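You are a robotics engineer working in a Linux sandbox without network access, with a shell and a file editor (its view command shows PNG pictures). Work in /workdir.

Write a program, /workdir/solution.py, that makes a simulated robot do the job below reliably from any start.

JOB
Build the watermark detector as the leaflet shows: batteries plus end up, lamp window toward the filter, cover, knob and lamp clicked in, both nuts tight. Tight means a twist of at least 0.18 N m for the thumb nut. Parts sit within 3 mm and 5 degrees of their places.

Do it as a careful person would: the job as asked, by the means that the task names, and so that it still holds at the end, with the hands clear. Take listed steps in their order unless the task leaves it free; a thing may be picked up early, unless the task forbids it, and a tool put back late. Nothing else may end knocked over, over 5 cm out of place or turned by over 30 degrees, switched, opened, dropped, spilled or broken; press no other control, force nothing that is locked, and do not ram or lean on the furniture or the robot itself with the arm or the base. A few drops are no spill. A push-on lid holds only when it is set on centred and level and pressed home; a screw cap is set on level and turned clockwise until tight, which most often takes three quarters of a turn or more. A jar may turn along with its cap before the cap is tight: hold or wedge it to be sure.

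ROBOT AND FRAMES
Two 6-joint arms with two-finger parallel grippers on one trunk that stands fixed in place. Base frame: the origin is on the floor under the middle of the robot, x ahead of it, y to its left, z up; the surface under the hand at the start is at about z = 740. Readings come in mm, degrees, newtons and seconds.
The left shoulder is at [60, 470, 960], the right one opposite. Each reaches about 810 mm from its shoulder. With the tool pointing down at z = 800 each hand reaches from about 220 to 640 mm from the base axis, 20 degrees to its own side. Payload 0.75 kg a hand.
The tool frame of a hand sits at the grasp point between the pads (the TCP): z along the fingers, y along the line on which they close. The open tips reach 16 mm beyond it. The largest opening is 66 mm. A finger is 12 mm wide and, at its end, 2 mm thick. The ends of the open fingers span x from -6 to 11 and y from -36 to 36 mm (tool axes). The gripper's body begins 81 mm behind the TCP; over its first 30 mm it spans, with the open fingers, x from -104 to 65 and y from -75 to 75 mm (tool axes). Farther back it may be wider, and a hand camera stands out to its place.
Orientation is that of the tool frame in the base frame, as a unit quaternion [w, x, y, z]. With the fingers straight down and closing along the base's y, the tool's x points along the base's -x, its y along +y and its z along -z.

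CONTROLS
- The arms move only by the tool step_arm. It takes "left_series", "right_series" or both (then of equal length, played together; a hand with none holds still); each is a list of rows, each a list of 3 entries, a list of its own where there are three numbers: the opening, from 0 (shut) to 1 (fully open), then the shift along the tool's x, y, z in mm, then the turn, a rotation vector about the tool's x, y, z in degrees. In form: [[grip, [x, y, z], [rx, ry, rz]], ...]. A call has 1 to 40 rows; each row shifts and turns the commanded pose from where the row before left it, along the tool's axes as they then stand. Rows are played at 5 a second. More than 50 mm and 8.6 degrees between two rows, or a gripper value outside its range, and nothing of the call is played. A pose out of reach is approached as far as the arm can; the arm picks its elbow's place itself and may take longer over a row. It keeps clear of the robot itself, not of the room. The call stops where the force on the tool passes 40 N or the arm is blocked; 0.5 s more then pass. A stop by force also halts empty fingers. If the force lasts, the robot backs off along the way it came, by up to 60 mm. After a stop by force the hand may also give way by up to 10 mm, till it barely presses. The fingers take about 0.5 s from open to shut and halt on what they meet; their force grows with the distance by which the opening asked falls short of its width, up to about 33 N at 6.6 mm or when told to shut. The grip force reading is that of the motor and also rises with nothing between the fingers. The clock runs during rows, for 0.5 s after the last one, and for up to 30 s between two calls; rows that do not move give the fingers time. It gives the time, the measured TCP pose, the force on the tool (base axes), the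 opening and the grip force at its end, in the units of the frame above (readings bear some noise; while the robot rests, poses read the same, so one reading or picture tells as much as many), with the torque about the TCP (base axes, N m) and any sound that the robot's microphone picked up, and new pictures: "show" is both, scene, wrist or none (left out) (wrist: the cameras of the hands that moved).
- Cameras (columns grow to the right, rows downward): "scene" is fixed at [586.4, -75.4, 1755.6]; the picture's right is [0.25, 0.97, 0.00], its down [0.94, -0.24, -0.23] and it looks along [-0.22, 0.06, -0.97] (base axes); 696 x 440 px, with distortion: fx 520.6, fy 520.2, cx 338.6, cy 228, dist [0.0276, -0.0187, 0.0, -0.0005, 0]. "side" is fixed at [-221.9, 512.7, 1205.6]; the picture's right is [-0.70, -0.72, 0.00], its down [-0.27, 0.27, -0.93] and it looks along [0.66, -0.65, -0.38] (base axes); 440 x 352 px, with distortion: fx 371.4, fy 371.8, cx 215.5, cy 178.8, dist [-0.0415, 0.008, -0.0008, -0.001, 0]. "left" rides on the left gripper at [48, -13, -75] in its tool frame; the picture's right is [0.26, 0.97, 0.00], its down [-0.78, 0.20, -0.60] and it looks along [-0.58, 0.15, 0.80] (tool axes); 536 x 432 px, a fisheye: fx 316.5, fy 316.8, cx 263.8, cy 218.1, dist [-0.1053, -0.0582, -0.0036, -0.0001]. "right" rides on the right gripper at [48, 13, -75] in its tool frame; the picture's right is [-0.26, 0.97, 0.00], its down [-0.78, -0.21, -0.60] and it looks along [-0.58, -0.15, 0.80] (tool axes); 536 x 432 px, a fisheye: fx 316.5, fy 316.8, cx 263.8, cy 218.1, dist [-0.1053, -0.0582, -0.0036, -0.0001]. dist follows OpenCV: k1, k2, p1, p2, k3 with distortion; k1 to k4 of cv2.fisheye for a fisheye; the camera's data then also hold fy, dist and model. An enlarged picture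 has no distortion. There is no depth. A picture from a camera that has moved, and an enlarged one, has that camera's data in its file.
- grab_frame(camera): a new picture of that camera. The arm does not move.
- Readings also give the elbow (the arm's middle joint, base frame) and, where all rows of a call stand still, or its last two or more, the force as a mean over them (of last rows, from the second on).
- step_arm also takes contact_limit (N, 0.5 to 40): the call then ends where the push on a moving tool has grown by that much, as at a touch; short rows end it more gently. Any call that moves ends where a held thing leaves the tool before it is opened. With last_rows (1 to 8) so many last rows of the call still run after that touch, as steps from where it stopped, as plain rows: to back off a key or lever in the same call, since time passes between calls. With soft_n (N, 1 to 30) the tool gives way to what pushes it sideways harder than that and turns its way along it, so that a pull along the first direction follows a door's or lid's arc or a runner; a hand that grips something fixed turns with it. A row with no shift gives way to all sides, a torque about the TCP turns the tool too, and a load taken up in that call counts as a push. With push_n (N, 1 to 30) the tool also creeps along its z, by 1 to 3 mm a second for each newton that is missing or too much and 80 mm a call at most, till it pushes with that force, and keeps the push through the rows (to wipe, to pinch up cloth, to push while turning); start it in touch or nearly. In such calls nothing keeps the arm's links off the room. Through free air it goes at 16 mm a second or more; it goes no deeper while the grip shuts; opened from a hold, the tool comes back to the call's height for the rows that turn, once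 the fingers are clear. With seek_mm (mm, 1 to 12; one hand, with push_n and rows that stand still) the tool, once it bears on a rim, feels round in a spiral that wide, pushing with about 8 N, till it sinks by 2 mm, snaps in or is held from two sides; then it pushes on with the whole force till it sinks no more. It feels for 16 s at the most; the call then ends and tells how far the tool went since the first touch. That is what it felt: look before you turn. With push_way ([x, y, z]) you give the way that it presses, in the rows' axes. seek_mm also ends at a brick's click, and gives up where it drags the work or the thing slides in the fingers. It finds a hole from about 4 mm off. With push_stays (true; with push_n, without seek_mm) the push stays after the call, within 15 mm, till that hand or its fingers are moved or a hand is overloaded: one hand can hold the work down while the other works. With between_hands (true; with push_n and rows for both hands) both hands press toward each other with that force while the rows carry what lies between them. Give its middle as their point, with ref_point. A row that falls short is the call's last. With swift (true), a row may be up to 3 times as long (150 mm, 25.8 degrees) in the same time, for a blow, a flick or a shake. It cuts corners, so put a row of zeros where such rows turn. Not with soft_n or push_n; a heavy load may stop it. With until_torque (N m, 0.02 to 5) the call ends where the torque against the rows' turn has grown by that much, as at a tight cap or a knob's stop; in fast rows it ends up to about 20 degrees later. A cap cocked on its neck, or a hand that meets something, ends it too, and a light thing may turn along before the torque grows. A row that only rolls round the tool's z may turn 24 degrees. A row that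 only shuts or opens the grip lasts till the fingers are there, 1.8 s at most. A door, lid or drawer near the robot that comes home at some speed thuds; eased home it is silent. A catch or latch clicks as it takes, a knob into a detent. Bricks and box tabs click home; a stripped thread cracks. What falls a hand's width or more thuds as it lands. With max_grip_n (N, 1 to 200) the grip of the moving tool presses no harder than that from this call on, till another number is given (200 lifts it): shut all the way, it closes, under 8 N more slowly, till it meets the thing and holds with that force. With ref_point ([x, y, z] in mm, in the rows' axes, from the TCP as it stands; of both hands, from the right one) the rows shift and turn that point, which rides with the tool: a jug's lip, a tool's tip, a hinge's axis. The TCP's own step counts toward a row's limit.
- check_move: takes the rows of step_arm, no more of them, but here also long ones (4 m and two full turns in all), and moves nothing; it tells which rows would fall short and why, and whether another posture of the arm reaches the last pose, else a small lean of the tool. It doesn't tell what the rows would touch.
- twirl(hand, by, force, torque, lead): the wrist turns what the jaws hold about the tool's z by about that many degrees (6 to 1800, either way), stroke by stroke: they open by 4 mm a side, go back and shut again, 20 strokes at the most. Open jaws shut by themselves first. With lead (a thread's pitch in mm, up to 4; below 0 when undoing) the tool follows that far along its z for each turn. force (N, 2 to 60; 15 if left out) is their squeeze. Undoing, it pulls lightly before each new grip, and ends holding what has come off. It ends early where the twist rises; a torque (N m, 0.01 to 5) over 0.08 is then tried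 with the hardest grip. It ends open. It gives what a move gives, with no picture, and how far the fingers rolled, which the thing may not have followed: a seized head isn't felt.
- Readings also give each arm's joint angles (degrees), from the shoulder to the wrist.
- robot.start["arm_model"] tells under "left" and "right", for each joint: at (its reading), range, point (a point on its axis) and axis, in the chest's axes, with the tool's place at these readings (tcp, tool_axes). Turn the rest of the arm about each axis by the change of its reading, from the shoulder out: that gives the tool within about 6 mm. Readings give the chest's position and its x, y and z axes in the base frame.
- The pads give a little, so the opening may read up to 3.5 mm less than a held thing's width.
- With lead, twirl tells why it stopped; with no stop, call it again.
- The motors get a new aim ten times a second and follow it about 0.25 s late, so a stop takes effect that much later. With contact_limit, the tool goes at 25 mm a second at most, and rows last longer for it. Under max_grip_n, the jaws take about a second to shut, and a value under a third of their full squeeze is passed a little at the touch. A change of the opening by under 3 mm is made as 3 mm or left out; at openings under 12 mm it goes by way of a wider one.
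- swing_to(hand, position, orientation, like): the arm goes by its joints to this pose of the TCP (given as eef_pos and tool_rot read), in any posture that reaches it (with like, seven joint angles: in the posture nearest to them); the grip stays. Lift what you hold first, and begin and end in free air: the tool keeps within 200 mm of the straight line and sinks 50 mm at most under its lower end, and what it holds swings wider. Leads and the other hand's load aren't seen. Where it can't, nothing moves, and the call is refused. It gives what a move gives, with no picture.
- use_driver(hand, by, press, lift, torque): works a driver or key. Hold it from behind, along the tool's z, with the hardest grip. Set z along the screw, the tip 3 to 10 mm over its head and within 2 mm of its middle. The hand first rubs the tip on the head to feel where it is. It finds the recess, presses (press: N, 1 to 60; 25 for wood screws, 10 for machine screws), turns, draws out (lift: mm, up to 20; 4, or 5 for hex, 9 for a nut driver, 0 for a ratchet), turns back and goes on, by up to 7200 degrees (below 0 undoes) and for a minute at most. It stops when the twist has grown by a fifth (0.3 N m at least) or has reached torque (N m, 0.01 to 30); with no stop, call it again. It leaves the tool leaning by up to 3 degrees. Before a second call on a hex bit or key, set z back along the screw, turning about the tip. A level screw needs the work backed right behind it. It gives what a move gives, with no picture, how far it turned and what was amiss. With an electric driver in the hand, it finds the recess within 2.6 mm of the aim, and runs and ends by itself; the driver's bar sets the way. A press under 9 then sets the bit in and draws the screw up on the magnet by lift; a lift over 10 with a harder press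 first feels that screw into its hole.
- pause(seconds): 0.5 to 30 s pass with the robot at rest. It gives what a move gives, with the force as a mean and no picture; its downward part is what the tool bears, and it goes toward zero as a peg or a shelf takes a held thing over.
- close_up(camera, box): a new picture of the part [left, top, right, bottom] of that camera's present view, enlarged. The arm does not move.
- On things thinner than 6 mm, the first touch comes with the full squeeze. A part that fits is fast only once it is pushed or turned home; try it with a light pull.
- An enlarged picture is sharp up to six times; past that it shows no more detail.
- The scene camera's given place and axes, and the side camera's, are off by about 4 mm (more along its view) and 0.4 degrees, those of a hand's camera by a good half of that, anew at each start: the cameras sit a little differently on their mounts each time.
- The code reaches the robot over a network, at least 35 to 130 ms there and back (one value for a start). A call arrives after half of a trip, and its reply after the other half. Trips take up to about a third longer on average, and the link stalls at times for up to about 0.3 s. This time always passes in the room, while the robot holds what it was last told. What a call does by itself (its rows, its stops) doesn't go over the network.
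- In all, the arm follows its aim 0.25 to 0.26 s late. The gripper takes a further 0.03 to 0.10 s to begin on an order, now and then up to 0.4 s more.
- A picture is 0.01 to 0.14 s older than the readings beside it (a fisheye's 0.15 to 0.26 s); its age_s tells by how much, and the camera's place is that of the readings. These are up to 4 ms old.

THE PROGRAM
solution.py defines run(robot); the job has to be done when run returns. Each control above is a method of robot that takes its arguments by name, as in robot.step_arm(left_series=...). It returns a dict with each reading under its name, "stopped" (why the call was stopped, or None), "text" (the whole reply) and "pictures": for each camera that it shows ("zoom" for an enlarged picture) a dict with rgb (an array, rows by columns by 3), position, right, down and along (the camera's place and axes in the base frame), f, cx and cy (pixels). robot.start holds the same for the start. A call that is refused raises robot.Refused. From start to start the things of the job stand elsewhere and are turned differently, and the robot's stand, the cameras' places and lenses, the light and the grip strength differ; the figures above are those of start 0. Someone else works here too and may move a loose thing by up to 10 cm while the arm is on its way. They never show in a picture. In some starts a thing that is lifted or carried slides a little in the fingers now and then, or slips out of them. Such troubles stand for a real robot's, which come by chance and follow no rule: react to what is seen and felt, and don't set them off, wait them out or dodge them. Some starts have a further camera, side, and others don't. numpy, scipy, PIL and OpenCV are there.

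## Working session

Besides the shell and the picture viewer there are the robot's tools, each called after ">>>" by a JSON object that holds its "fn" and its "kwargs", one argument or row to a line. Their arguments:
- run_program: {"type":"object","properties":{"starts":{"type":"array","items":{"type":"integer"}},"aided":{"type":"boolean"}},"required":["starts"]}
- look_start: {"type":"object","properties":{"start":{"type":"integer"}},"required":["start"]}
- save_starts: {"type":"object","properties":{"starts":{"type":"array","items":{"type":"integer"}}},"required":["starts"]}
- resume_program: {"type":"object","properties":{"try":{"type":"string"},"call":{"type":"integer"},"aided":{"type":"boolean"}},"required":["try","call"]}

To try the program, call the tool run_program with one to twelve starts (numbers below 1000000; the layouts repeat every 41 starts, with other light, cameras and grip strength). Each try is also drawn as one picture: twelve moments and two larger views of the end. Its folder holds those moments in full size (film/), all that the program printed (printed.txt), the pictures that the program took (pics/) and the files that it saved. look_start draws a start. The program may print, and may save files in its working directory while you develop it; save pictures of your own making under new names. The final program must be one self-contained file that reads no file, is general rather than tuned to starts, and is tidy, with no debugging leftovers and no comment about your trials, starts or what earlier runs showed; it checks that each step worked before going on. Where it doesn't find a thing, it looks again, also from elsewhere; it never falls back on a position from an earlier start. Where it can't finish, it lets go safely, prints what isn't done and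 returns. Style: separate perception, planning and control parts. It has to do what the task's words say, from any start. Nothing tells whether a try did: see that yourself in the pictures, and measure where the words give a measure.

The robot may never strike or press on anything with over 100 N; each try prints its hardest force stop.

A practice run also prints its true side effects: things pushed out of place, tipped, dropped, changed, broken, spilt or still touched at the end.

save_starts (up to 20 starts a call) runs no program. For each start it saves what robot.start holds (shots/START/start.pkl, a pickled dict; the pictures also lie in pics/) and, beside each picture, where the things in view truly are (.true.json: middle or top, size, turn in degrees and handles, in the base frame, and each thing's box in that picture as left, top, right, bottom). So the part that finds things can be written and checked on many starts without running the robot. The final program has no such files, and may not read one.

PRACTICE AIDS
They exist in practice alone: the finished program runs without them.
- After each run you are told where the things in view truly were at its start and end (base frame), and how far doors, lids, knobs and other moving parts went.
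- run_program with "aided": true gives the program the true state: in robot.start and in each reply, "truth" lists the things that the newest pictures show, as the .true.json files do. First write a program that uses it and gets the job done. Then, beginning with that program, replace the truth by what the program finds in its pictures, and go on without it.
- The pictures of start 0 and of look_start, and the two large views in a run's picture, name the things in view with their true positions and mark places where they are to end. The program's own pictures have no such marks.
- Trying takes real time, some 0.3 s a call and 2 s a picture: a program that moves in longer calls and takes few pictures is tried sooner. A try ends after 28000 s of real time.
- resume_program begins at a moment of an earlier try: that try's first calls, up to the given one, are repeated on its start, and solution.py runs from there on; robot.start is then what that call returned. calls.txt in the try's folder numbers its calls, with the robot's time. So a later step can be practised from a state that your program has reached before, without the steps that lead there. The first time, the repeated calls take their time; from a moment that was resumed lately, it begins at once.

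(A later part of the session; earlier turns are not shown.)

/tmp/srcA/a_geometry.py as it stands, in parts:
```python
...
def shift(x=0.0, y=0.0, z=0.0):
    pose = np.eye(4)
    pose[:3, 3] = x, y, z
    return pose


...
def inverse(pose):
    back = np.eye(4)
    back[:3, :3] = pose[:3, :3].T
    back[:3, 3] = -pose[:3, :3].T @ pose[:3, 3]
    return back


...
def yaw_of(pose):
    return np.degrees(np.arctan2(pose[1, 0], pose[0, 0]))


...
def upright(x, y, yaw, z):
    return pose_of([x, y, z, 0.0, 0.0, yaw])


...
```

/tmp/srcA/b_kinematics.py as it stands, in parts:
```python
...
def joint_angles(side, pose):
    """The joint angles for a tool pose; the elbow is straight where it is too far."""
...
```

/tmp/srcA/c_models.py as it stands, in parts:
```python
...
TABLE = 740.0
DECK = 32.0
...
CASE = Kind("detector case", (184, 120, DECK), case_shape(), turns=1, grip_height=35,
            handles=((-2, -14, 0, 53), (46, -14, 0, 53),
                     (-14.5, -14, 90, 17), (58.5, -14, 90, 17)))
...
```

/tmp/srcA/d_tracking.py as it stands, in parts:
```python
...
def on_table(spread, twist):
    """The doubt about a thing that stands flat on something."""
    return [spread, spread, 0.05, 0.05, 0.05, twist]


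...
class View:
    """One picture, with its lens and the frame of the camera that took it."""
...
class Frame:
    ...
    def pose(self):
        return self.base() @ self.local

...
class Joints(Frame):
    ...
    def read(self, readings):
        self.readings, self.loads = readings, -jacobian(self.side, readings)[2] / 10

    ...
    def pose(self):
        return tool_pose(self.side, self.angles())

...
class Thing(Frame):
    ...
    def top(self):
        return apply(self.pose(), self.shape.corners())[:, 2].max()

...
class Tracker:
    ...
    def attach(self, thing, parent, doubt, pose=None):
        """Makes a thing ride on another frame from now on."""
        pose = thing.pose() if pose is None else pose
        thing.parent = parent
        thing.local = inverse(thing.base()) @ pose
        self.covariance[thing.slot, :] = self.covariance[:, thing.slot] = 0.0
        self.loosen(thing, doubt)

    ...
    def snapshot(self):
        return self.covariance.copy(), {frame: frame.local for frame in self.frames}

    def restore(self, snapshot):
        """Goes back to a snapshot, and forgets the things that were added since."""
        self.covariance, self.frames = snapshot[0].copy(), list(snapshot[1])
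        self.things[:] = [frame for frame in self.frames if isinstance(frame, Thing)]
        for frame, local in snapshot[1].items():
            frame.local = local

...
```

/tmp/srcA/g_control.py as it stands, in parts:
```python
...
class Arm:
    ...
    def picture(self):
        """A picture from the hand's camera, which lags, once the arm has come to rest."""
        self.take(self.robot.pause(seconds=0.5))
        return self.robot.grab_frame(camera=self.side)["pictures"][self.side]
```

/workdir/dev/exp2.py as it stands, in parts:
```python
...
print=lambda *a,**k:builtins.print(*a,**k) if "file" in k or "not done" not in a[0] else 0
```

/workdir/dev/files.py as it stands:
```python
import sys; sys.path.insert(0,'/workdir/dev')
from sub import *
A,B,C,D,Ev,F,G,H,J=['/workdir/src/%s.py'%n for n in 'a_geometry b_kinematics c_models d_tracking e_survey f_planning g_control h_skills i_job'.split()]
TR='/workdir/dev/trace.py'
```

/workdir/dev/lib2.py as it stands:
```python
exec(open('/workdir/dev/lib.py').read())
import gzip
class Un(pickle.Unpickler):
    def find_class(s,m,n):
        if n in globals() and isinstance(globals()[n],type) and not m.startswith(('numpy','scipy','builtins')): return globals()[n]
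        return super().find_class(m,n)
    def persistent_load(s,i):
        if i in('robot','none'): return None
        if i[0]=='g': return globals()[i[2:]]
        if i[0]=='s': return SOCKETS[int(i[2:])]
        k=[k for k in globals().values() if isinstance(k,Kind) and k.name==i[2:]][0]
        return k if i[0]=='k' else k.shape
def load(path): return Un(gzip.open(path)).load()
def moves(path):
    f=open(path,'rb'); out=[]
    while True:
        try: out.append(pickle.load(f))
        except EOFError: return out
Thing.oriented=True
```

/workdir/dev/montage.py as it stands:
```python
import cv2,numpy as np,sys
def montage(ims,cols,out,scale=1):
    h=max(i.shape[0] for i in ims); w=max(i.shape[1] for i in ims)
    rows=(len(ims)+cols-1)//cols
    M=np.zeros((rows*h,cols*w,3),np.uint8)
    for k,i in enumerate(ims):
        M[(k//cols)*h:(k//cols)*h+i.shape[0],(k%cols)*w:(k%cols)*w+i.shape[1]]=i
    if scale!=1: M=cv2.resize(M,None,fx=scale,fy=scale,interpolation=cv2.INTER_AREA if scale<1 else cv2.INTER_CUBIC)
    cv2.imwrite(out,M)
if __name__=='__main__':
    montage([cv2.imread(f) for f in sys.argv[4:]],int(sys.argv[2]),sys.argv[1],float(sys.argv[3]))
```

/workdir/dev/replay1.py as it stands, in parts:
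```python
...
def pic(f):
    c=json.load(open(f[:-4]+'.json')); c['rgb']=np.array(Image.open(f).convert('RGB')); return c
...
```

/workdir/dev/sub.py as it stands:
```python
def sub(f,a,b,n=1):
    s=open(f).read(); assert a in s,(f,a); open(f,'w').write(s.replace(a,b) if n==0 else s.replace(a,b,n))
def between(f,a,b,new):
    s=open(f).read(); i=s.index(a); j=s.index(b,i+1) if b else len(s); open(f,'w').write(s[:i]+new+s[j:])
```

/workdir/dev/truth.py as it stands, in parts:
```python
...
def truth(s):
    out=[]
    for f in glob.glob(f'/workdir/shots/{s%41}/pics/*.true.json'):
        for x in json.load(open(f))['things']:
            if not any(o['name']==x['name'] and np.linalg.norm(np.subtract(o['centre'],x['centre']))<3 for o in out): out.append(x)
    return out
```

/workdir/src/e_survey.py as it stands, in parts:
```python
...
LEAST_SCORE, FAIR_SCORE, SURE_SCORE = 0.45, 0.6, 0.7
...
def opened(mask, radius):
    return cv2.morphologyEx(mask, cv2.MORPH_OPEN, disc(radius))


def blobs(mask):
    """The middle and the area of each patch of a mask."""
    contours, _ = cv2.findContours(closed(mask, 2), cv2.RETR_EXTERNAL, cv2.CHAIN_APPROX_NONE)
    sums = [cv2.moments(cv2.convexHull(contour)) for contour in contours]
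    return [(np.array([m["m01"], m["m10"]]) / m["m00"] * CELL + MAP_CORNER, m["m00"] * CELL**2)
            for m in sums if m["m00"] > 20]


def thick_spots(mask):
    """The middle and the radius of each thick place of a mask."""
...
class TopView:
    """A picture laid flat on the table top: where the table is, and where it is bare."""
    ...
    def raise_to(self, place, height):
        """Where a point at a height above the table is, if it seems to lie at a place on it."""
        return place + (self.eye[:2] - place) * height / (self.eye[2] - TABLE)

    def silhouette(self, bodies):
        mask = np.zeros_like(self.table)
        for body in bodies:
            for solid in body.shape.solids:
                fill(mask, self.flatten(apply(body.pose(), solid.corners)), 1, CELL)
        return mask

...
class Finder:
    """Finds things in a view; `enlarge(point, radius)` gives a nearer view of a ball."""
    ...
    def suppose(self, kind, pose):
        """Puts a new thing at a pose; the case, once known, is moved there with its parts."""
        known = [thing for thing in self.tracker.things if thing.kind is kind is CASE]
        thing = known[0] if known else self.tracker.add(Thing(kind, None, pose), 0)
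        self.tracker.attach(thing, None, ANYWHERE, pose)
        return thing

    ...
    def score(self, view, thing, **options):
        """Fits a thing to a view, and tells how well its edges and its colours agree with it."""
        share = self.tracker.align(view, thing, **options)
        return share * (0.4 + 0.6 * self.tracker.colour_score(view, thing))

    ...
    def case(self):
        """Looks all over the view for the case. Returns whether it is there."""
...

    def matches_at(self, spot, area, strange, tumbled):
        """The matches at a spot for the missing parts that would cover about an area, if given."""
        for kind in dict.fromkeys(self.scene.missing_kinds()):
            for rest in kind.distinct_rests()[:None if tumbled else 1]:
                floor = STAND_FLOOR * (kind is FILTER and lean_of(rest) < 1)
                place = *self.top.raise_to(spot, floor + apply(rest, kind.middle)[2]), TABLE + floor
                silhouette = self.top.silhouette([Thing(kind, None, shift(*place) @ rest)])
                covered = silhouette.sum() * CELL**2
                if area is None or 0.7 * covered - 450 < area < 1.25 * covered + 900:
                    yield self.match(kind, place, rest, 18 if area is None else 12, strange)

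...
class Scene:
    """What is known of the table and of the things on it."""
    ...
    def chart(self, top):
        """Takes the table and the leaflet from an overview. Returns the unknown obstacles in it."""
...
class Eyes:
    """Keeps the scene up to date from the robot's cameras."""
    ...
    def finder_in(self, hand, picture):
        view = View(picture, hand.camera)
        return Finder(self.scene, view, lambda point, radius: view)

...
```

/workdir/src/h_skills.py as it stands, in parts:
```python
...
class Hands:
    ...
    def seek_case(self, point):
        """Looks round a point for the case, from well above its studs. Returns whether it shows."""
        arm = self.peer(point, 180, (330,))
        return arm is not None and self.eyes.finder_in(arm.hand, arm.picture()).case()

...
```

>>> {"fn": "run_program", "kwargs": {
  "starts": [184,151,1000,1010,1020,1030,1004,1045,1012,1017],
  "aided": true
}}

```text
start 184: the program ran to its end; ended at 63 s after 47 calls; force stops 0; side effects: none; picture: runs/029_start184/film.png
truly, at the start (base frame, mm): detector case middle [432.0, 119.0, 792.0], turned 75.0 degrees; anvil plate middle [246.0, 78.0, 746.0], turned -134.0 degrees; stamp carrier middle [332.0, -256.0, 745.0], turned 159.0 degrees; acrylic block middle [393.0, -174.0, 754.0], turned -41.0 degrees; pressure bridge middle [490.0, -162.0, 744.0], turned -102.0 degrees; battery middle [295.0, -15.0, 765.0], turned 98.0 degrees; battery middle [681.0, 288.0, 765.0], turned 30.0 degrees; orange filter middle [536.0, 353.0, 775.0], turned -77.0 degrees; thumb nut middle [218.0, 198.0, 747.0], turned -51.0 degrees; thumb nut middle [318.0, -116.0, 747.0], turned 40.0 degrees; battery cover middle [429.0, 312.0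, 760.0], turned 91.0 degrees; plug-in lamp middle [269.0, 235.0, 766.0], turned -94.0 degrees; dimmer knob middle [315.0, 335.0, 748.0], turned 164.0 degrees; detector leaflet middle [699.0, 7.0, 873.0], turned -75.0 degrees; filter stand middle [536.0, 353.0, 748.0], turned -77.0 degrees; title plate middle [350.0, 515.0, 754.0], turned -90.0 degrees
truly, at the end (base frame, mm): detector case middle [432.0, 119.0, 792.0], turned 75.0 degrees; anvil plate middle [246.0, 78.0, 746.0], turned -134.0 degrees; stamp carrier middle [332.0, -256.0, 745.0], turned 159.0 degrees; acrylic block middle [393.0, -174.0, 754.0], turned -41.0 degrees; pressure bridge middle [490.0, -162.0, 744.0], turned -102.0 degrees; battery middle [295.0, -15.0, 765.0], turned 98.0 degrees; battery middle [681.0, 288.0, 765.0], turned 30.0 degrees; orange filter middle [536.0, 353.0, 775.0], turned -77.0 degrees; thumb nut middle [218.0, 198.0, 747.0], turned -51.0 degrees; thumb nut middle [318.0, -116.0, 747.0], turned 40.0 degrees; battery cover middle [429.0, 312.0, 760.0], turned 91.0 degrees; plug-in lamp middle [269.0, 235.0, 766.0], turned -94.0 degrees; dimmer knob middle [315.0, 335.0, 748.0], turned 164.0 degrees

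start 151: the program ran to its end; ended at 70 s after 46 calls; force stops 0; side effects: none; picture: runs/029_start151/film.png
truly, at the start (base frame, mm): detector case middle [462.0, 53.0, 792.0], turned -84.0 degrees; anvil plate middle [560.0, -186.0, 746.0], turned -76.0 degrees; stamp carrier middle [524.0, -278.0, 745.0], turned -127.0 degrees; acrylic block middle [380.0, -169.0, 754.0], turned -109.0 degrees; pressure bridge middle [398.0, -284.0, 744.0], turned 106.0 degrees; battery middle [301.0, 247.0, 765.0], turned 13.0 degrees; battery middle [600.0, 73.0, 765.0], turned 106.0 degrees; orange filter middle [579.0, 177.0, 775.0], turned -69.0 degrees; thumb nut middle [293.0, -176.0, 747.0], turned -176.0 degrees; thumb nut middle [497.0, -104.0, 747.0], turned 91.0 degrees; battery cover middle [380.0, 222.0, 760.0], turned 120.0 degrees; plug-in lamp middle [349.0, 88.0, 766.0], turned 83.0 degrees; dimmer knob middle [296.0, -67.0, 748.0], turned 136.0 degrees; filter stand middle [579.0, 177.0, 748.0], turned -69.0 degrees; title plate middle [400.0, 415.0, 754.0], turned -90.0 degrees; cover rack middle [445.0, 415.0, 745.0], turned -90.0 degrees
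truly, at the end (base frame, mm): detector case middle [462.0, 53.0, 792.0], turned -84.0 degrees; anvil plate middle [560.0, -186.0, 746.0], turned -76.0 degrees; stamp carrier middle [524.0, -278.0, 745.0], turned -127.0 degrees; acrylic block middle [380.0, -169.0, 754.0], turned -109.0 degrees; pressure bridge middle [398.0, -284.0, 744.0], turned 106.0 degrees; battery middle [301.0, 247.0, 765.0], turned 13.0 degrees; battery middle [600.0, 73.0, 765.0], turned 106.0 degrees; orange filter middle [579.0, 177.0, 775.0], turned -69.0 degrees; thumb nut middle [293.0, -176.0, 747.0], turned -176.0 degrees; thumb nut middle [497.0, -104.0, 747.0], turned 91.0 degrees; battery cover middle [380.0, 222.0, 760.0], turned 120.0 degrees; plug-in lamp middle [349.0, 88.0, 766.0], turned 83.0 degrees; dimmer knob middle [296.0, -67.0, 748.0], turned 136.0 degrees; title plate middle [400.0, 415.0, 754.0], turned -90.0 degrees

start 1000: the program ran to its end; ended at 291 s after 147 calls; force stops 0; side effects: none; picture: runs/029_start1000/film.png
truly, at the start (base frame, mm): detector case middle [463.0, 14.0, 792.0], turned 107.0 degrees; anvil plate middle [314.0, -116.0, 746.0], turned -124.0 degrees; stamp carrier middle [571.0, -330.0, 745.0], turned -42.0 degrees; acrylic block middle [371.0, -353.0, 754.0], turned 94.0 degrees; pressure bridge middle [501.0, -219.0, 744.0], turned 65.0 degrees; battery middle [311.0, -45.0, 765.0], turned 109.0 degrees; battery middle [593.0, 164.0, 765.0], turned 176.0 degrees; orange filter middle [579.0, 263.0, 775.0], turned -100.0 degrees; thumb nut middle [419.0, -145.0, 747.0], turned -38.0 degrees; thumb nut middle [337.0, 180.0, 747.0], turned -141.0 degrees; battery cover middle [457.0, 233.0,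 760.0], turned -84.0 degrees; plug-in lamp middle [511.0, 163.0, 766.0], turned -82.0 degrees; dimmer knob middle [433.0, 294.0, 748.0], turned 91.0 degrees; title plate middle [400.0, 415.0, 754.0], turned -90.0 degrees; cover rack middle [445.0, 415.0, 745.0], turned -90.0 degrees; album cover middle [485.0, 415.0, 753.0], turned -90.0 degrees
truly, at the end (base frame, mm): detector case middle [463.0, 14.0, 792.0], turned 107.0 degrees; anvil plate middle [314.0, -116.0, 746.0], turned -124.0 degrees; stamp carrier middle [571.0, -330.0, 745.0], turned -42.0 degrees; acrylic block middle [371.0, -353.0, 754.0], turned 94.0 degrees; pressure bridge middle [501.0, -219.0, 744.0], turned 65.0 degrees; battery middle [311.0, -45.0, 765.0], turned 109.0 degrees; battery middle [593.0, 164.0, 765.0], turned 176.0 degrees; orange filter middle [579.0, 263.0, 775.0], turned -100.0 degrees; thumb nut middle [419.0, -145.0, 747.0], turned -38.0 degrees; thumb nut middle [337.0, 180.0, 747.0], turned -141.0 degrees; battery cover middle [457.0, 233.0, 760.0], turned -84.0 degrees; plug-in lamp middle [511.0, 163.0, 766.0], turned -82.0 degrees; dimmer knob middle [433.0, 294.0, 748.0], turned 91.0 degrees; title plate middle [400.0, 415.0, 754.0], turned -90.0 degrees; cover rack middle [445.0, 415.0, 745.0], turned -90.0 degrees; album cover middle [485.0, 415.0, 753.0], turned -90.0 degrees
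trouble: the case is not in sight
trouble: the case is not in sight
EXC ~~~~~~~~~~~~~~^^^^^^^^^^
  File "solution.py", line 2878, in experiment
    job.attempt(job.find_kit); errors(job); save('kit',(job,()))
    ~~~~~~~~~~~^^^^^^^^^^^^^^
  File "solution.py", line 2544, in attempt
    raise Trouble("a step failed too often")
<run_path>.Trouble: a step failed too often

start 1010: the program ran to its end; ended at 284 s after 147 calls; force stops 0; side effects: none; picture: runs/029_start1010/film.png
truly, at the start (base frame, mm): detector case middle [545.0, 30.0, 792.0], turned -168.0 degrees; anvil plate middle [345.0, -141.0, 746.0], turned -15.0 degrees; stamp carrier middle [436.0, -91.0, 745.0], turned -172.0 degrees; acrylic block middle [425.0, -282.0, 754.0], turned 135.0 degrees; pressure bridge middle [564.0, -130.0, 744.0], turned -111.0 degrees; battery middle [438.0, 218.0, 765.0], turned -163.0 degrees; battery middle [359.0, 45.0, 765.0], turned 134.0 degrees; orange filter middle [510.0, 253.0, 775.0], turned -78.0 degrees; thumb nut middle [385.0, 321.0, 747.0], turned -121.0 degrees; thumb nut middle [414.0, -199.0, 747.0], turned 151.0 degrees; battery cover middle [611.0, 179.0, 760.0], turned 145.0 degrees; plug-in lamp middle [668.0, 322.0, 766.0], turned 87.0 degrees; dimmer knob middle [566.0, 299.0, 748.0], turned 109.0 degrees; filter stand middle [510.0, 253.0, 748.0], turned -78.0 degrees
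truly, at the end (base frame, mm): detector case middle [545.0, 30.0, 792.0], turned -168.0 degrees; anvil plate middle [345.0, -141.0, 746.0], turned -15.0 degrees; stamp carrier middle [436.0, -91.0, 745.0], turned -172.0 degrees; acrylic block middle [425.0, -282.0, 754.0], turned 135.0 degrees; pressure bridge middle [564.0, -130.0, 744.0], turned -111.0 degrees; battery middle [438.0, 218.0, 765.0], turned -163.0 degrees; battery middle [359.0, 45.0, 765.0], turned 134.0 degrees; orange filter middle [510.0, 253.0, 775.0], turned -78.0 degrees; thumb nut middle [385.0, 321.0, 747.0], turned -121.0 degrees; thumb nut middle [414.0, -199.0, 747.0], turned 151.0 degrees; battery cover middle [611.0, 179.0, 760.0], turned 145.0 degrees; plug-in lamp middle [668.0, 322.0, 766.0], turned 87.0 degrees; dimmer knob middle [566.0, 299.0, 748.0], turned 109.0 degrees; title plate middle [450.0, 465.0, 754.0], turned -90.0 degrees; cover rack middle [495.0, 465.0, 745.0], turned -90.0 degrees; album cover middle [535.0, 465.0, 753.0], turned -90.0 degrees
trouble: the case is not in sight
trouble: the case is not in sight
EXC ~~~~~~~~~~~~~~^^^^^^^^^^
  File "solution.py", line 2878, in experiment
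    job.attempt(job.find_kit); errors(job); save('kit',(job,()))
    ~~~~~~~~~~~^^^^^^^^^^^^^^
  File "solution.py", line 2544, in attempt
    raise Trouble("a step failed too often")
<run_path>.Trouble: a step failed too often

start 1020: the program ran to its end; ended at 285 s after 147 calls; force stops 0; side effects: none; picture: runs/029_start1020/film.png
truly, at the start (base frame, mm): detector case middle [510.0, 20.0, 792.0], turned 6.0 degrees; anvil plate middle [301.0, -162.0, 746.0], turned -52.0 degrees; stamp carrier middle [502.0, -188.0, 745.0], turned -101.0 degrees; acrylic block middle [387.0, -135.0, 754.0], turned -48.0 degrees; pressure bridge middle [589.0, -306.0, 744.0], turned -137.0 degrees; battery middle [544.0, -92.0, 765.0], turned 63.0 degrees; battery middle [373.0, -13.0, 765.0], turned -20.0 degrees; orange filter middle [657.0, 182.0, 775.0], turned -104.0 degrees; thumb nut middle [268.0, 3.0, 747.0], turned -76.0 degrees; thumb nut middle [263.0, -79.0, 747.0], turned -71.0 degrees; battery cover middle [336.0, 246.0, 760.0], turned 180.0 degrees; plug-in lamp middle [577.0, 225.0, 766.0], turned -131.0 degrees; dimmer knob middle [461.0, 170.0, 748.0], turned -148.0 degrees; title plate middle [400.0, 415.0, 754.0], turned -90.0 degrees; cover rack middle [445.0, 415.0, 745.0], turned -90.0 degrees; album cover middle [485.0, 415.0, 753.0], turned -90.0 degrees
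truly, at the end (base frame, mm): detector case middle [510.0, 20.0, 792.0], turned 6.0 degrees; anvil plate middle [301.0, -162.0, 746.0], turned -52.0 degrees; stamp carrier middle [502.0, -188.0, 745.0], turned -101.0 degrees; acrylic block middle [387.0, -135.0, 754.0], turned -48.0 degrees; pressure bridge middle [589.0, -306.0, 744.0], turned -137.0 degrees; battery middle [544.0, -92.0, 765.0], turned 63.0 degrees; battery middle [373.0, -13.0, 765.0], turned -20.0 degrees; orange filter middle [657.0, 182.0, 775.0], turned -104.0 degrees; thumb nut middle [268.0, 3.0, 747.0], turned -76.0 degrees; thumb nut middle [263.0, -79.0, 747.0], turned -71.0 degrees; battery cover middle [336.0, 246.0, 760.0], turned 180.0 degrees; plug-in lamp middle [577.0, 225.0, 766.0], turned -131.0 degrees; dimmer knob middle [461.0, 170.0, 748.0], turned -148.0 degrees; title plate middle [400.0, 415.0, 754.0], turned -90.0 degrees; cover rack middle [445.0, 415.0, 745.0], turned -90.0 degrees; album cover middle [485.0, 415.0, 753.0], turned -90.0 degrees
trouble: the case is not in sight
trouble: the case is not in sight
EXC ~~~~~~~~~~~~~~^^^^^^^^^^
  File "solution.py", line 2878, in experiment
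    job.attempt(job.find_kit); errors(job); save('kit',(job,()))
    ~~~~~~~~~~~^^^^^^^^^^^^^^
  File "solution.py", line 2544, in attempt
    raise Trouble("a step failed too often")
<run_path>.Trouble: a step failed too often

start 1030: the program ran to its end; ended at 282 s after 147 calls; force stops 0; side effects: none; picture: runs/029_start1030/film.png
truly, at the start (base frame, mm): detector case middle [504.0, 87.0, 792.0], turned -59.0 degrees; anvil plate middle [298.0, -193.0, 746.0], turned -133.0 degrees; stamp carrier middle [595.0, -126.0, 745.0], turned -93.0 degrees; acrylic block middle [626.0, -269.0, 754.0], turned -90.0 degrees; pressure bridge middle [406.0, -281.0, 744.0], turned -28.0 degrees; battery middle [472.0, -54.0, 765.0], turned 89.0 degrees; battery middle [349.0, 27.0, 765.0], turned 128.0 degrees; orange filter middle [496.0, 250.0, 775.0], turned -87.0 degrees; thumb nut middle [381.0, -81.0, 747.0], turned -42.0 degrees; thumb nut middle [309.0, -21.0, 747.0], turned -177.0 degrees; battery cover middle [396.0, 342.0, 760.0], turned -123.0 degrees; plug-in lamp middle [707.0, 329.0, 766.0], turned 179.0 degrees; dimmer knob middle [320.0, 110.0, 748.0], turned 13.0 degrees; filter stand middle [496.0, 250.0, 748.0], turned -87.0 degrees
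truly, at the end (base frame, mm): detector case middle [504.0, 87.0, 792.0], turned -59.0 degrees; anvil plate middle [298.0, -193.0, 746.0], turned -133.0 degrees; stamp carrier middle [595.0, -126.0, 745.0], turned -93.0 degrees; acrylic block middle [626.0, -269.0, 754.0], turned -90.0 degrees; pressure bridge middle [406.0, -281.0, 744.0], turned -28.0 degrees; battery middle [472.0, -54.0, 765.0], turned 89.0 degrees; battery middle [349.0, 27.0, 765.0], turned 128.0 degrees; orange filter middle [496.0, 250.0, 775.0], turned -87.0 degrees; thumb nut middle [381.0, -81.0, 747.0], turned -42.0 degrees; thumb nut middle [309.0, -21.0, 747.0], turned -177.0 degrees; battery cover middle [396.0, 342.0, 760.0], turned -123.0 degrees; plug-in lamp middle [707.0, 329.0, 766.0], turned 179.0 degrees; dimmer knob middle [320.0, 110.0, 748.0], turned 13.0 degrees; title plate middle [400.0, 465.0, 754.0], turned -90.0 degrees; cover rack middle [445.0, 465.0, 745.0], turned -90.0 degrees; album cover middle [485.0, 465.0, 753.0], turned -90.0 degrees
trouble: the case is not in sight
trouble: the case is not in sight
EXC ~~~~~~~~~~~~~~^^^^^^^^^^
  File "solution.py", line 2878, in experiment
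    job.attempt(job.find_kit); errors(job); save('kit',(job,()))
    ~~~~~~~~~~~^^^^^^^^^^^^^^
  File "solution.py", line 2544, in attempt
    raise Trouble("a step failed too often")
<run_path>.Trouble: a step failed too often

start 1004: the program ran to its end; ended at 61 s after 43 calls; force stops 0; side effects: none; picture: runs/029_start1004/film.png
truly, at the start (base frame, mm): detector case middle [432.0, 119.0, 792.0], turned 75.0 degrees; anvil plate middle [246.0, 77.0, 746.0], turned -134.0 degrees; stamp carrier middle [332.0, -257.0, 745.0], turned 159.0 degrees; acrylic block middle [393.0, -174.0, 754.0], turned -41.0 degrees; pressure bridge middle [490.0, -162.0, 744.0], turned -102.0 degrees; battery middle [295.0, -15.0, 765.0], turned 98.0 degrees; battery middle [681.0, 288.0, 765.0], turned 30.0 degrees; orange filter middle [536.0, 353.0, 775.0], turned -77.0 degrees; thumb nut middle [218.0, 198.0, 747.0], turned -51.0 degrees; thumb nut middle [318.0, -116.0, 747.0], turned 40.0 degrees; battery cover middle [429.0, 311.0, 760.0], turned 91.0 degrees; plug-in lamp middle [269.0, 235.0, 766.0], turned -94.0 degrees; dimmer knob middle [315.0, 334.0, 748.0], turned 164.0 degrees; filter stand middle [536.0, 353.0, 748.0], turned -77.0 degrees; title plate middle [350.0, 515.0, 754.0], turned -90.0 degrees; cover rack middle [395.0, 515.0, 745.0], turned -90.0 degrees
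truly, at the end (base frame, mm): detector case middle [432.0, 119.0, 792.0], turned 75.0 degrees; anvil plate middle [246.0, 77.0, 746.0], turned -134.0 degrees; stamp carrier middle [332.0, -257.0, 745.0], turned 159.0 degrees; acrylic block middle [393.0, -174.0, 754.0], turned -41.0 degrees; pressure bridge middle [490.0, -162.0, 744.0], turned -102.0 degrees; battery middle [295.0, -15.0, 765.0], turned 98.0 degrees; battery middle [681.0, 288.0, 765.0], turned 30.0 degrees; orange filter middle [536.0, 353.0, 775.0], turned -77.0 degrees; thumb nut middle [218.0, 198.0, 747.0], turned -51.0 degrees; thumb nut middle [318.0, -116.0, 747.0], turned 40.0 degrees; battery cover middle [429.0, 311.0, 760.0], turned 91.0 degrees; plug-in lamp middle [269.0, 235.0, 766.0], turned -94.0 degrees; dimmer knob middle [315.0, 334.0, 748.0], turned 164.0 degrees

start 1045: the program ran to its end; ended at 62 s after 44 calls; force stops 0; side effects: none; picture: runs/029_start1045/film.png
truly, at the start (base frame, mm): detector case middle [432.0, 119.0, 792.0], turned 75.0 degrees; anvil plate middle [246.0, 78.0, 746.0], turned -134.0 degrees; stamp carrier middle [332.0, -256.0, 745.0], turned 159.0 degrees; acrylic block middle [393.0, -174.0, 754.0], turned -41.0 degrees; pressure bridge middle [490.0, -162.0, 744.0], turned -102.0 degrees; battery middle [295.0, -15.0, 765.0], turned 98.0 degrees; battery middle [681.0, 288.0, 765.0], turned 30.0 degrees; orange filter middle [536.0, 353.0, 775.0], turned -77.0 degrees; thumb nut middle [218.0, 198.0, 747.0], turned -51.0 degrees; thumb nut middle [318.0, -116.0, 747.0], turned 40.0 degrees; battery cover middle [429.0, 312.0, 760.0], turned 91.0 degrees; plug-in lamp middle [269.0, 235.0, 766.0], turned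 -94.0 degrees; dimmer knob middle [315.0, 335.0, 748.0], turned 164.0 degrees; filter stand middle [536.0, 353.0, 748.0], turned -77.0 degrees; album cover middle [435.0, 515.0, 753.0], turned -90.0 degrees; title plate middle [350.0, 515.0, 754.0], turned -90.0 degrees
truly, at the end (base frame, mm): detector case middle [432.0, 119.0, 792.0], turned 75.0 degrees; anvil plate middle [246.0, 78.0, 746.0], turned -134.0 degrees; stamp carrier middle [332.0, -256.0, 745.0], turned 159.0 degrees; acrylic block middle [393.0, -174.0, 754.0], turned -41.0 degrees; pressure bridge middle [490.0, -162.0, 744.0], turned -102.0 degrees; battery middle [295.0, -15.0, 765.0], turned 98.0 degrees; battery middle [681.0, 288.0, 765.0], turned 30.0 degrees; orange filter middle [536.0, 353.0, 775.0], turned -77.0 degrees; thumb nut middle [218.0, 198.0, 747.0], turned -51.0 degrees; thumb nut middle [318.0, -116.0, 747.0], turned 40.0 degrees; battery cover middle [429.0, 312.0, 760.0], turned 91.0 degrees; plug-in lamp middle [269.0, 235.0, 766.0], turned -94.0 degrees; dimmer knob middle [315.0, 335.0, 748.0], turned 164.0 degrees

start 1012: the program ran to its end; ended at 59 s after 42 calls; force stops 0; side effects: none; picture: runs/029_start1012/film.png
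truly, at the start (base frame, mm): detector case middle [462.0, 53.0, 792.0], turned -84.0 degrees; anvil plate middle [560.0, -186.0, 746.0], turned -76.0 degrees; stamp carrier middle [524.0, -279.0, 745.0], turned -127.0 degrees; acrylic block middle [380.0, -169.0, 754.0], turned -109.0 degrees; pressure bridge middle [398.0, -284.0, 744.0], turned 106.0 degrees; battery middle [301.0, 247.0, 765.0], turned 13.0 degrees; battery middle [600.0, 72.0, 765.0], turned 106.0 degrees; orange filter middle [579.0, 177.0, 775.0], turned -69.0 degrees; thumb nut middle [293.0, -177.0, 747.0], turned -176.0 degrees; thumb nut middle [497.0, -104.0, 747.0], turned 90.0 degrees; battery cover middle [380.0, 222.0, 760.0], turned 120.0 degrees; plug-in lamp middle [349.0, 88.0, 766.0], turned 83.0 degrees; dimmer knob middle [296.0, -67.0, 748.0], turned 136.0 degrees; filter stand middle [579.0, 177.0, 748.0], turned -69.0 degrees; title plate middle [400.0, 415.0, 754.0], turned -90.0 degrees; cover rack middle [445.0, 415.0, 745.0], turned -90.0 degrees
truly, at the end (base frame, mm): detector case middle [462.0, 53.0, 792.0], turned -84.0 degrees; anvil plate middle [560.0, -186.0, 746.0], turned -76.0 degrees; stamp carrier middle [524.0, -279.0, 745.0], turned -127.0 degrees; acrylic block middle [380.0, -169.0, 754.0], turned -109.0 degrees; pressure bridge middle [398.0, -284.0, 744.0], turned 106.0 degrees; battery middle [301.0, 247.0, 765.0], turned 13.0 degrees; battery middle [600.0, 72.0, 765.0], turned 106.0 degrees; orange filter middle [579.0, 177.0, 775.0], turned -69.0 degrees; thumb nut middle [293.0, -177.0, 747.0], turned -176.0 degrees; thumb nut middle [497.0, -104.0, 747.0], turned 90.0 degrees; battery cover middle [380.0, 222.0, 760.0], turned 120.0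 degrees; plug-in lamp middle [349.0, 88.0, 766.0], turned 83.0 degrees; dimmer knob middle [296.0, -67.0, 748.0], turned 136.0 degrees; title plate middle [400.0, 415.0, 754.0], turned -90.0 degrees

start 1017: the program ran to its end; ended at 75 s after 52 calls; force stops 0; side effects: none; picture: runs/029_start1017/film.png
truly, at the start (base frame, mm): detector case middle [504.0, -91.0, 792.0], turned -121.0 degrees; anvil plate middle [278.0, -322.0, 746.0], turned 118.0 degrees; stamp carrier middle [412.0, -397.0, 745.0], turned -5.0 degrees; acrylic block middle [327.0, -217.0, 754.0], turned 73.0 degrees; pressure bridge middle [484.0, -275.0, 744.0], turned 72.0 degrees; battery middle [641.0, 182.0, 765.0], turned -145.0 degrees; battery middle [378.0, 145.0, 765.0], turned -33.0 degrees; orange filter middle [471.0, 163.0, 775.0], turned -65.0 degrees; thumb nut middle [309.0, -71.0, 747.0], turned -120.0 degrees; thumb nut middle [295.0, 19.0, 747.0], turned 157.0 degrees; battery cover middle [296.0, 88.0, 760.0], turned -126.0 degrees; plug-in lamp middle [364.0, 247.0, 766.0], turned 54.0 degrees; dimmer knob middle [520.0, 101.0, 748.0], turned -171.0 degrees; filter stand middle [471.0, 163.0, 748.0], turned -65.0 degrees; title plate middle [400.0, 315.0, 754.0], turned -90.0 degrees; cover rack middle [445.0, 315.0, 745.0], turned -90.0 degrees
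truly, at the end (base frame, mm): detector case middle [504.0, -91.0, 792.0], turned -121.0 degrees; anvil plate middle [278.0, -322.0, 746.0], turned 118.0 degrees; stamp carrier middle [412.0, -397.0, 745.0], turned -5.0 degrees; acrylic block middle [327.0, -217.0, 754.0], turned 73.0 degrees; pressure bridge middle [484.0, -275.0, 744.0], turned 72.0 degrees; battery middle [641.0, 182.0, 765.0], turned -145.0 degrees; battery middle [378.0, 145.0, 765.0], turned -33.0 degrees; orange filter middle [471.0, 163.0, 775.0], turned -65.0 degrees; thumb nut middle [309.0, -71.0, 747.0], turned -120.0 degrees; thumb nut middle [295.0, 19.0, 747.0], turned 157.0 degrees; battery cover middle [296.0, 88.0, 760.0], turned -126.0 degrees; plug-in lamp middle [364.0, 247.0, 766.0], turned 54.0 degrees; dimmer knob middle [520.0, 101.0, 748.0], turned -171.0 degrees; title plate middle [400.0, 315.0, 754.0], turned -90.0 degrees; orange album leaf middle [343.0, 495.0, 753.0], turned -90.0 degrees; cover rack middle [445.0, 315.0, 745.0], turned -90.0 degrees
```

```bash
cd /workdir; export OMP_NUM_THREADS=1 OPENBLAS_NUM_THREADS=1; for s in 184 151 1004 1045 1012 1017; do echo "$s: $(grep -E 'RESULT|adopt|INSPECT|REFIT|lose|MISSING' runs/029_start$s/out.txt | sed -E 's/^ *[0-9]+ +[0-9]+s +//' | cut -c1-50 | tr '\n' ';')"; done; cat > /tmp/e.py <<'E'
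exec(open('/workdir/dev/replay1.py').read().split("if __name__")[0]); cv2.setNumThreads(1)
num=lambda f:int(f.split('/')[-1].split('_')[0]); ims=[]
_m=Finder.match
def m(s,*a): r=_m(s,*a); SC.append((round(float(r.score),2),np.round(a[1][:2]).tolist(),r.pose[:2,3].round().tolist(),round(yaw_of(r.pose)))); return r
Finder.match=m
for d in sys.argv[1:]:
    p=pic(d+'/pics/003_scene.png')
    class R: start={'pictures':{'scene':p}}
    sc=Scene(); e=Eyes(R,sc); top=TopView(View(p,e.camera)); sc.chart(top); snap=sc.tracker.snapshot(); print(d,truth(int(d.split('start')[1]))[0])
    for f in sorted(glob.glob(d+'/pics/*_left.png')+glob.glob(d+'/pics/*_right.png'),key=num)[2:8]:
        sc.tracker.restore(snap); sc.case=None; q=pic(f); side=f.split('_')[-1][:-4]; h=sc.tracker.hands[side]
        P=shift(*q['position']); P[:3,:3]=Rotation.from_matrix(np.c_[q['right'],q['down'],q['along']]).as_matrix(); h.joints.read(joint_angles(side,P@inverse(h.camera.local)))
        SC=[]; fi=e.finder_in(h,q); r=fi.case(); blue=fi.top.colours['blue']&fi.top.table&fi.top.seen
        print(' ',num(f),side,P[:3,3].round(),r,SC,[round(float(x[1])) for x in thick_spots(opened(blue,4))][:8]); ims.append(q['rgb'][...,::-1])
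E
(python3 /tmp/e.py runs/029_start{1000,1010} > /tmp/d1.txt & python3 /tmp/e.py runs/029_start{1020,1030} > /tmp/d2.txt; wait); cat /tmp/d1.txt /tmp/d2.txt | cut -c1-200
```

```text
184: RESULT [-5. -4.] ok [] [];RESULT [-5. -4.] ok [] [];
151: adopt plate 0.50  tilt 0 z 746;INSPECT plate 180;RESULT [2. 4.] ok [] [];RESULT [2. 5.] ok [] [];
1004: RESULT [-4. -3.] ok [] [];RESULT [-4. -3.] ok [] [];
1045: RESULT [-4. -3.] ok [] [];RESULT [-4. -2.] ok [] [];
1012: adopt filte 0.71  tilt 0 z 775;RESULT [4. 4.] ok [] [];RESULT [4. 5.] ok [] [];
1017: adopt plate 0.69  tilt 0 z 746;INSPECT plate 180;RESULT [2. 1.] ok [] [];RESULT [1. 2.] ok [] [];
runs/029_start1000 {'name': 'detector case', 'centre': [463.0, 14.0, 792.0], 'size': [184.0, 120.0, 104.0], 'yaw': 107.0, 'tilt': 0, 'foot_top_z': [740.0, 844.0], 'box': [148, 164, 219, 235]}
  7 left [ 241.   88. 1004.] False [(0.0, [685.0, -166.0], [685.0, -166.0], 0), (0.0, [697.0, -248.0], [697.0, -248.0], 0)] [18, 14, 17, 12, 8, 13, 84, 73]
  11 left [ 242.  -50. 1003.] False [(0.27, [473.0, -39.0], [468.0, -0.0], -74), (0.0, [682.0, -289.0], [682.0, -289.0], 0), (0.0, [713.0, 613.0], [713.0, 613.0], 0)] [22, 39, 8, 8, 61, 89, 56, 34]
  15 left [ 111.   89. 1005.] False [] [15, 12, 17, 14, 15]
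  19 left [ 111.  -50. 1004.] False [] [31, 22, 16, 24, 26, 14]
  22 left [ 370.   90. 1005.] False [] [42, 25, 36, 14, 16]
  26 left [309. -52. 946.] False [] [15, 26, 22, 30, 11, 16, 17, 12]
runs/029_start1010 {'name': 'detector case', 'centre': [545.0, 30.0, 792.0], 'size': [184.0, 120.0, 104.0], 'yaw': -168.0, 'tilt': 0, 'foot_top_z': [740.0, 844.0], 'box': [172, 170, 246, 215]}
  7 left [ 242.   88. 1003.] False [(0.0, [715.0, -278.0], [715.0, -278.0], 0)] [21, 23, 20, 16, 10, 20, 10, 50]
  11 left [ 241.  -51. 1004.] False [] [21, 36, 46, 24, 11, 28, 28, 27]
  15 left [ 110.   90. 1005.] False [] [26, 26, 16, 10]
  19 left [ 110.  -49. 1004.] False [] [19, 40, 12, 16, 29, 30]
  22 left [ 370.   89. 1006.] False [] [33, 24, 14, 10]
  26 left [309. -52. 947.] False [] [44, 45, 37, 29, 27, 19]
runs/029_start1020 {'name': 'detector case', 'centre': [510.0, 20.0, 792.0], 'size': [184.0, 120.0, 104.0], 'yaw': 6.0, 'tilt': 0, 'foot_top_z': [740.0, 844.0], 'box': [153, 192, 255, 258]}
  7 left [ 240.   89. 1002.] False [] [19, 15, 14, 10, 19, 20]
  11 left [ 239.  -50. 1004.] False [(0.0, [715.0, 414.0], [688.0, 405.0], 115)] [23, 20, 14, 32, 36, 49]
  15 left [ 110.   90. 1005.] False [] [13, 17, 14, 12, 12, 20]
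  18 left [ 110.  -51. 1004.] False [(0.23, [568.0, -9.0], [545.0, 6.0], 2)] [15, 33, 56, 14, 28, 30, 26, 40]
  22 left [ 369.   90. 1008.] False [] [22, 45, 10]
  26 left [308. -51. 947.] False [] [39, 10]
runs/029_start1030 {'name': 'detector case', 'centre': [504.0, 87.0, 792.0], 'size': [184.0, 120.0, 104.0], 'yaw': -59.0, 'tilt': 0, 'foot_top_z': [740.0, 844.0], 'box': [157, 169, 216, 238]}
  7 left [ 241.   90. 1003.] False [] [20, 10, 13, 13, 10, 8, 11, 15]
  11 left [ 240.  -50. 1004.] False [] [23, 11, 10, 39, 28, 30, 14, 8]
  14 left [ 110.   90. 1005.] False [] [14, 13, 12, 13, 35]
  18 left [ 111.  -50. 1004.] False [] [13, 38, 26, 9, 32, 32]
  22 left [ 370.   89. 1006.] False [] [33, 44, 17, 13]
  26 left [308. -52. 947.] False [] [13, 13, 30, 14, 36, 34, 36]
```

```bash
cd /workdir; python3 dev/montage.py view/m.png 4 0.6 runs/029_start1000/pics/0{07,11,22,26}_left.png runs/029_start1030/pics/0{07,11,22,26}_left.png runs/029_start184/pics/0{22,26}_left.png  $(ls runs/029_start184/pics/*_right.png | sed -n 2,3p)
```

```text
[ WARN:0@0.095] global loadsave.cpp:275 findDecoder imread_('runs/029_start184/pics/022_left.png'): can't open/read file: check file path/integrity
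[ WARN:0@0.095] global loadsave.cpp:275 findDecoder imread_('runs/029_start184/pics/026_left.png'): can't open/read file: check file path/integrity
Traceback (most recent call last):
  File "/workdir/dev/montage.py", line 11, in <module>
    montage([cv2.imread(f) for f in sys.argv[4:]],int(sys.argv[2]),sys.argv[1],float(sys.argv[3]))
    ~~~~~~~^^^^^^^^^^^^^^^^^^^^^^^^^^^^^^^^^^^^^^^^^^^^^^^^^^^^^^^^^^^^^^^^^^^^^^^^^^^^^^^^^^^^^^^
  File "/workdir/dev/montage.py", line 3, in montage
    h=max(i.shape[0] for i in ims); w=max(i.shape[1] for i in ims)
  File "/workdir/dev/montage.py", line 3, in <genexpr>
    h=max(i.shape[0] for i in ims); w=max(i.shape[1] for i in ims)
          ^^^^^^^
AttributeError: 'NoneType' object has no attribute 'shape'
```

View /workdir/view/m.png

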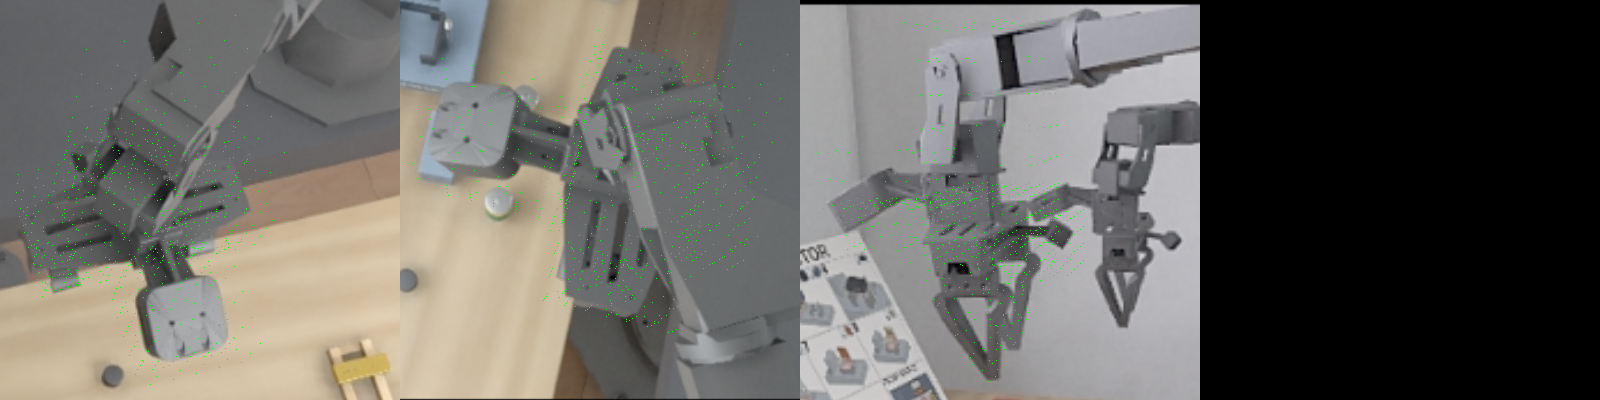

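```bash
cd /workdir; python3 dev/montage.py view/m029.png 4 0.6 runs/029_start1000/pics/0{07,11,22,26}_left.png runs/029_start1030/pics/0{07,11,22,26}_left.png $(ls runs/029_start184/pics/*_left.png | sed -n 2,3p)  $(ls runs/029_start184/pics/*_right.png | sed -n 2,3p)
```

```text
(no output)
```

View /workdir/view/m029.png

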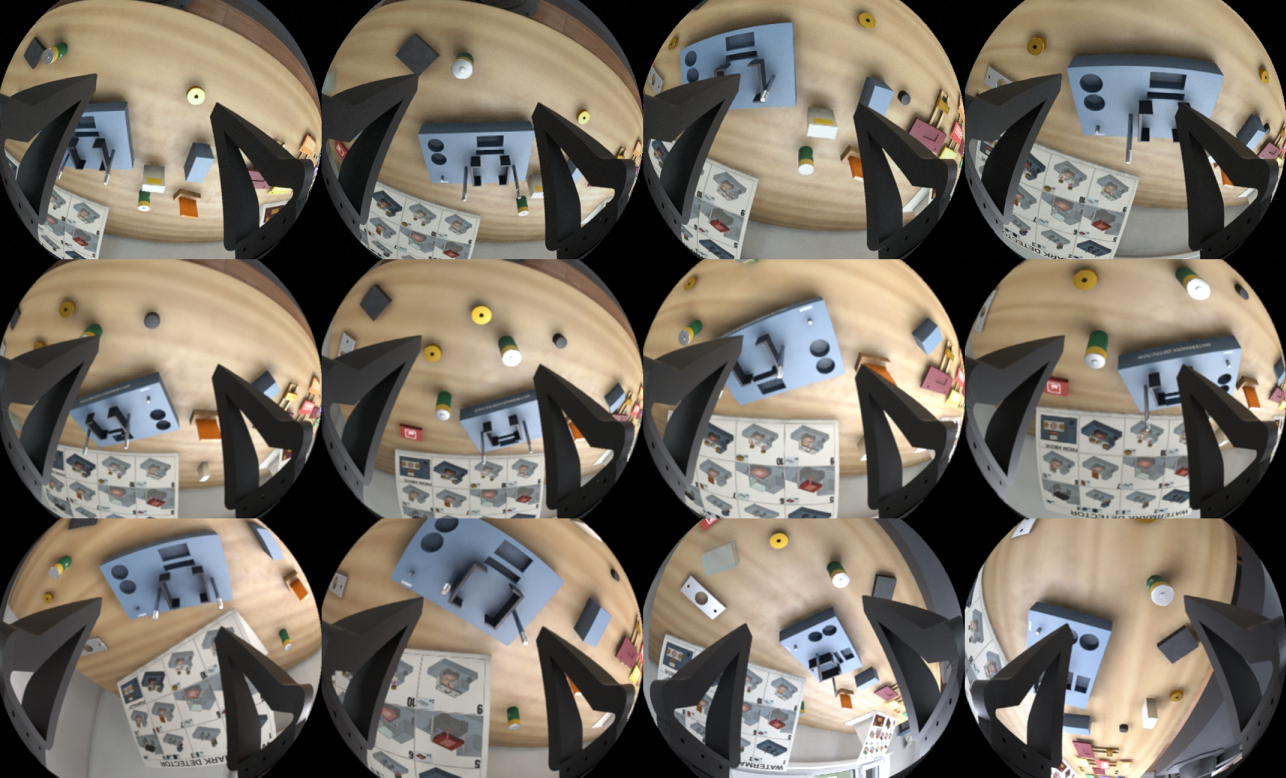

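```bash
cd /workdir; export OMP_NUM_THREADS=1 OPENBLAS_NUM_THREADS=1; python3 - <<'E'
exec(open('/workdir/dev/files.py').read())
sub(Ev,'''    def matches_at(self, spot, area, strange, tumbled):''','''    def case_by_hand(self):
        """The same in the view of a hand, whose own pose may be in doubt as well."""
        top, before = self.top, self.tracker.snapshot()
        shown = top.table & top.seen & (1 - top.silhouette([self.view.camera.parent]))
        patches = blobs(opened(top.colours["blue"] & shown, 3))
        places = [top.raise_to(spot, DECK) for spot, area in patches if 12000 < area < 45000]
        for place, yaw in itertools.product(places, range(0, 360, 15)):
            case = self.suppose(CASE, upright(*place, yaw, TABLE))
            self.tracker.attach(case, None, on_table(18, 6))
            if self.score(self.view, case) > SURE_SCORE:
                self.scene.case = case
                return True
            self.tracker.restore(before)
        return False

    def matches_at(self, spot, area, strange, tumbled):''')
sub(H,"self.eyes.finder_in(arm.hand, arm.picture()).case()","self.eyes.finder_in(arm.hand, arm.picture()).case_by_hand()")
sub('/tmp/e.py',"SC=[]; fi=e.finder_in(h,q); r=fi.case();","SC=[]; t=time.time(); fi=e.finder_in(h,q); r=fi.case_by_hand();")
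sub('/tmp/e.py',"P[:3,3].round(),r,SC,[round(float(x[1])) for x in thick_spots(opened(blue,4))][:8])","'%.0fs'%(time.time()-t),r,len(SC),np.sort(SC)[-3:],r and (sc.case.pose()[:2,3].round(),round(yaw_of(sc.case.pose()))))")
sub('/tmp/e.py',"Finder.match=m","_s=Finder.score\ndef s_(s,*a,**k): r=_s(s,*a,**k); SC.append(r); return r\nFinder.score=s_")
sub('/tmp/e.py',"int(d.split('start')[1]))[0])","int(d.split('start')[1]))[0]['centre'],truth(int(d.split('start')[1]))[0]['yaw'])")
E
(python3 /tmp/e.py runs/029_start{1000,1010} > /tmp/d1.txt & python3 /tmp/e.py runs/029_start{1020,1030} > /tmp/d2.txt; wait); cat /tmp/d1.txt /tmp/d2.txt | cut -c1-200
```

```text
runs/029_start1000 [463.0, 14.0, 792.0] 107.0
  7 left 0s False 0 [] False
  11 left 3s True 31 [0.51 0.56 0.96] (array([454.,  -1.]), 104)
  15 left 0s False 0 [] False
  19 left 1s True 7 [0.   0.   0.86] (array([453.,  -4.]), 105)
  22 left 1s True 7 [0.  0.  0.9] (array([447.,   5.]), 104)
  26 left 1s True 7 [0.   0.   0.94] (array([447.,  -3.]), 104)
runs/029_start1010 [545.0, 30.0, 792.0] -168.0
  7 left 0s False 0 [] False
  11 left 3s False 24 [0.49 0.52 0.54] False
  15 left 0s False 0 [] False
  19 left 0s False 0 [] False
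  22 left 0s False 0 [] False
  26 left 3s False 24 [0. 0. 0.] False
runs/029_start1020 [510.0, 20.0, 792.0] 6.0
  7 left 0s False 0 [] False
  11 left 0s True 1 [0.83] (array([520.,   3.]), 1)
  15 left 0s False 0 [] False
  18 left 3s False 24 [0.34 0.6  0.6 ] False
  22 left 3s False 24 [0.6  0.63 0.64] False
  26 left 0s True 1 [0.71] (array([507.,   1.]), 1)
runs/029_start1030 [504.0, 87.0, 792.0] -59.0
  7 left 0s False 0 [] False
  11 left 5s True 45 [0.   0.33 0.88] (array([494.,  83.]), -60)
  14 left 0s False 0 [] False
  18 left 0s False 0 [] False
  22 left 3s True 21 [0.  0.  0.9] (array([501.,  93.]), -57)
  26 left 3s False 24 [0. 0. 0.] False
```

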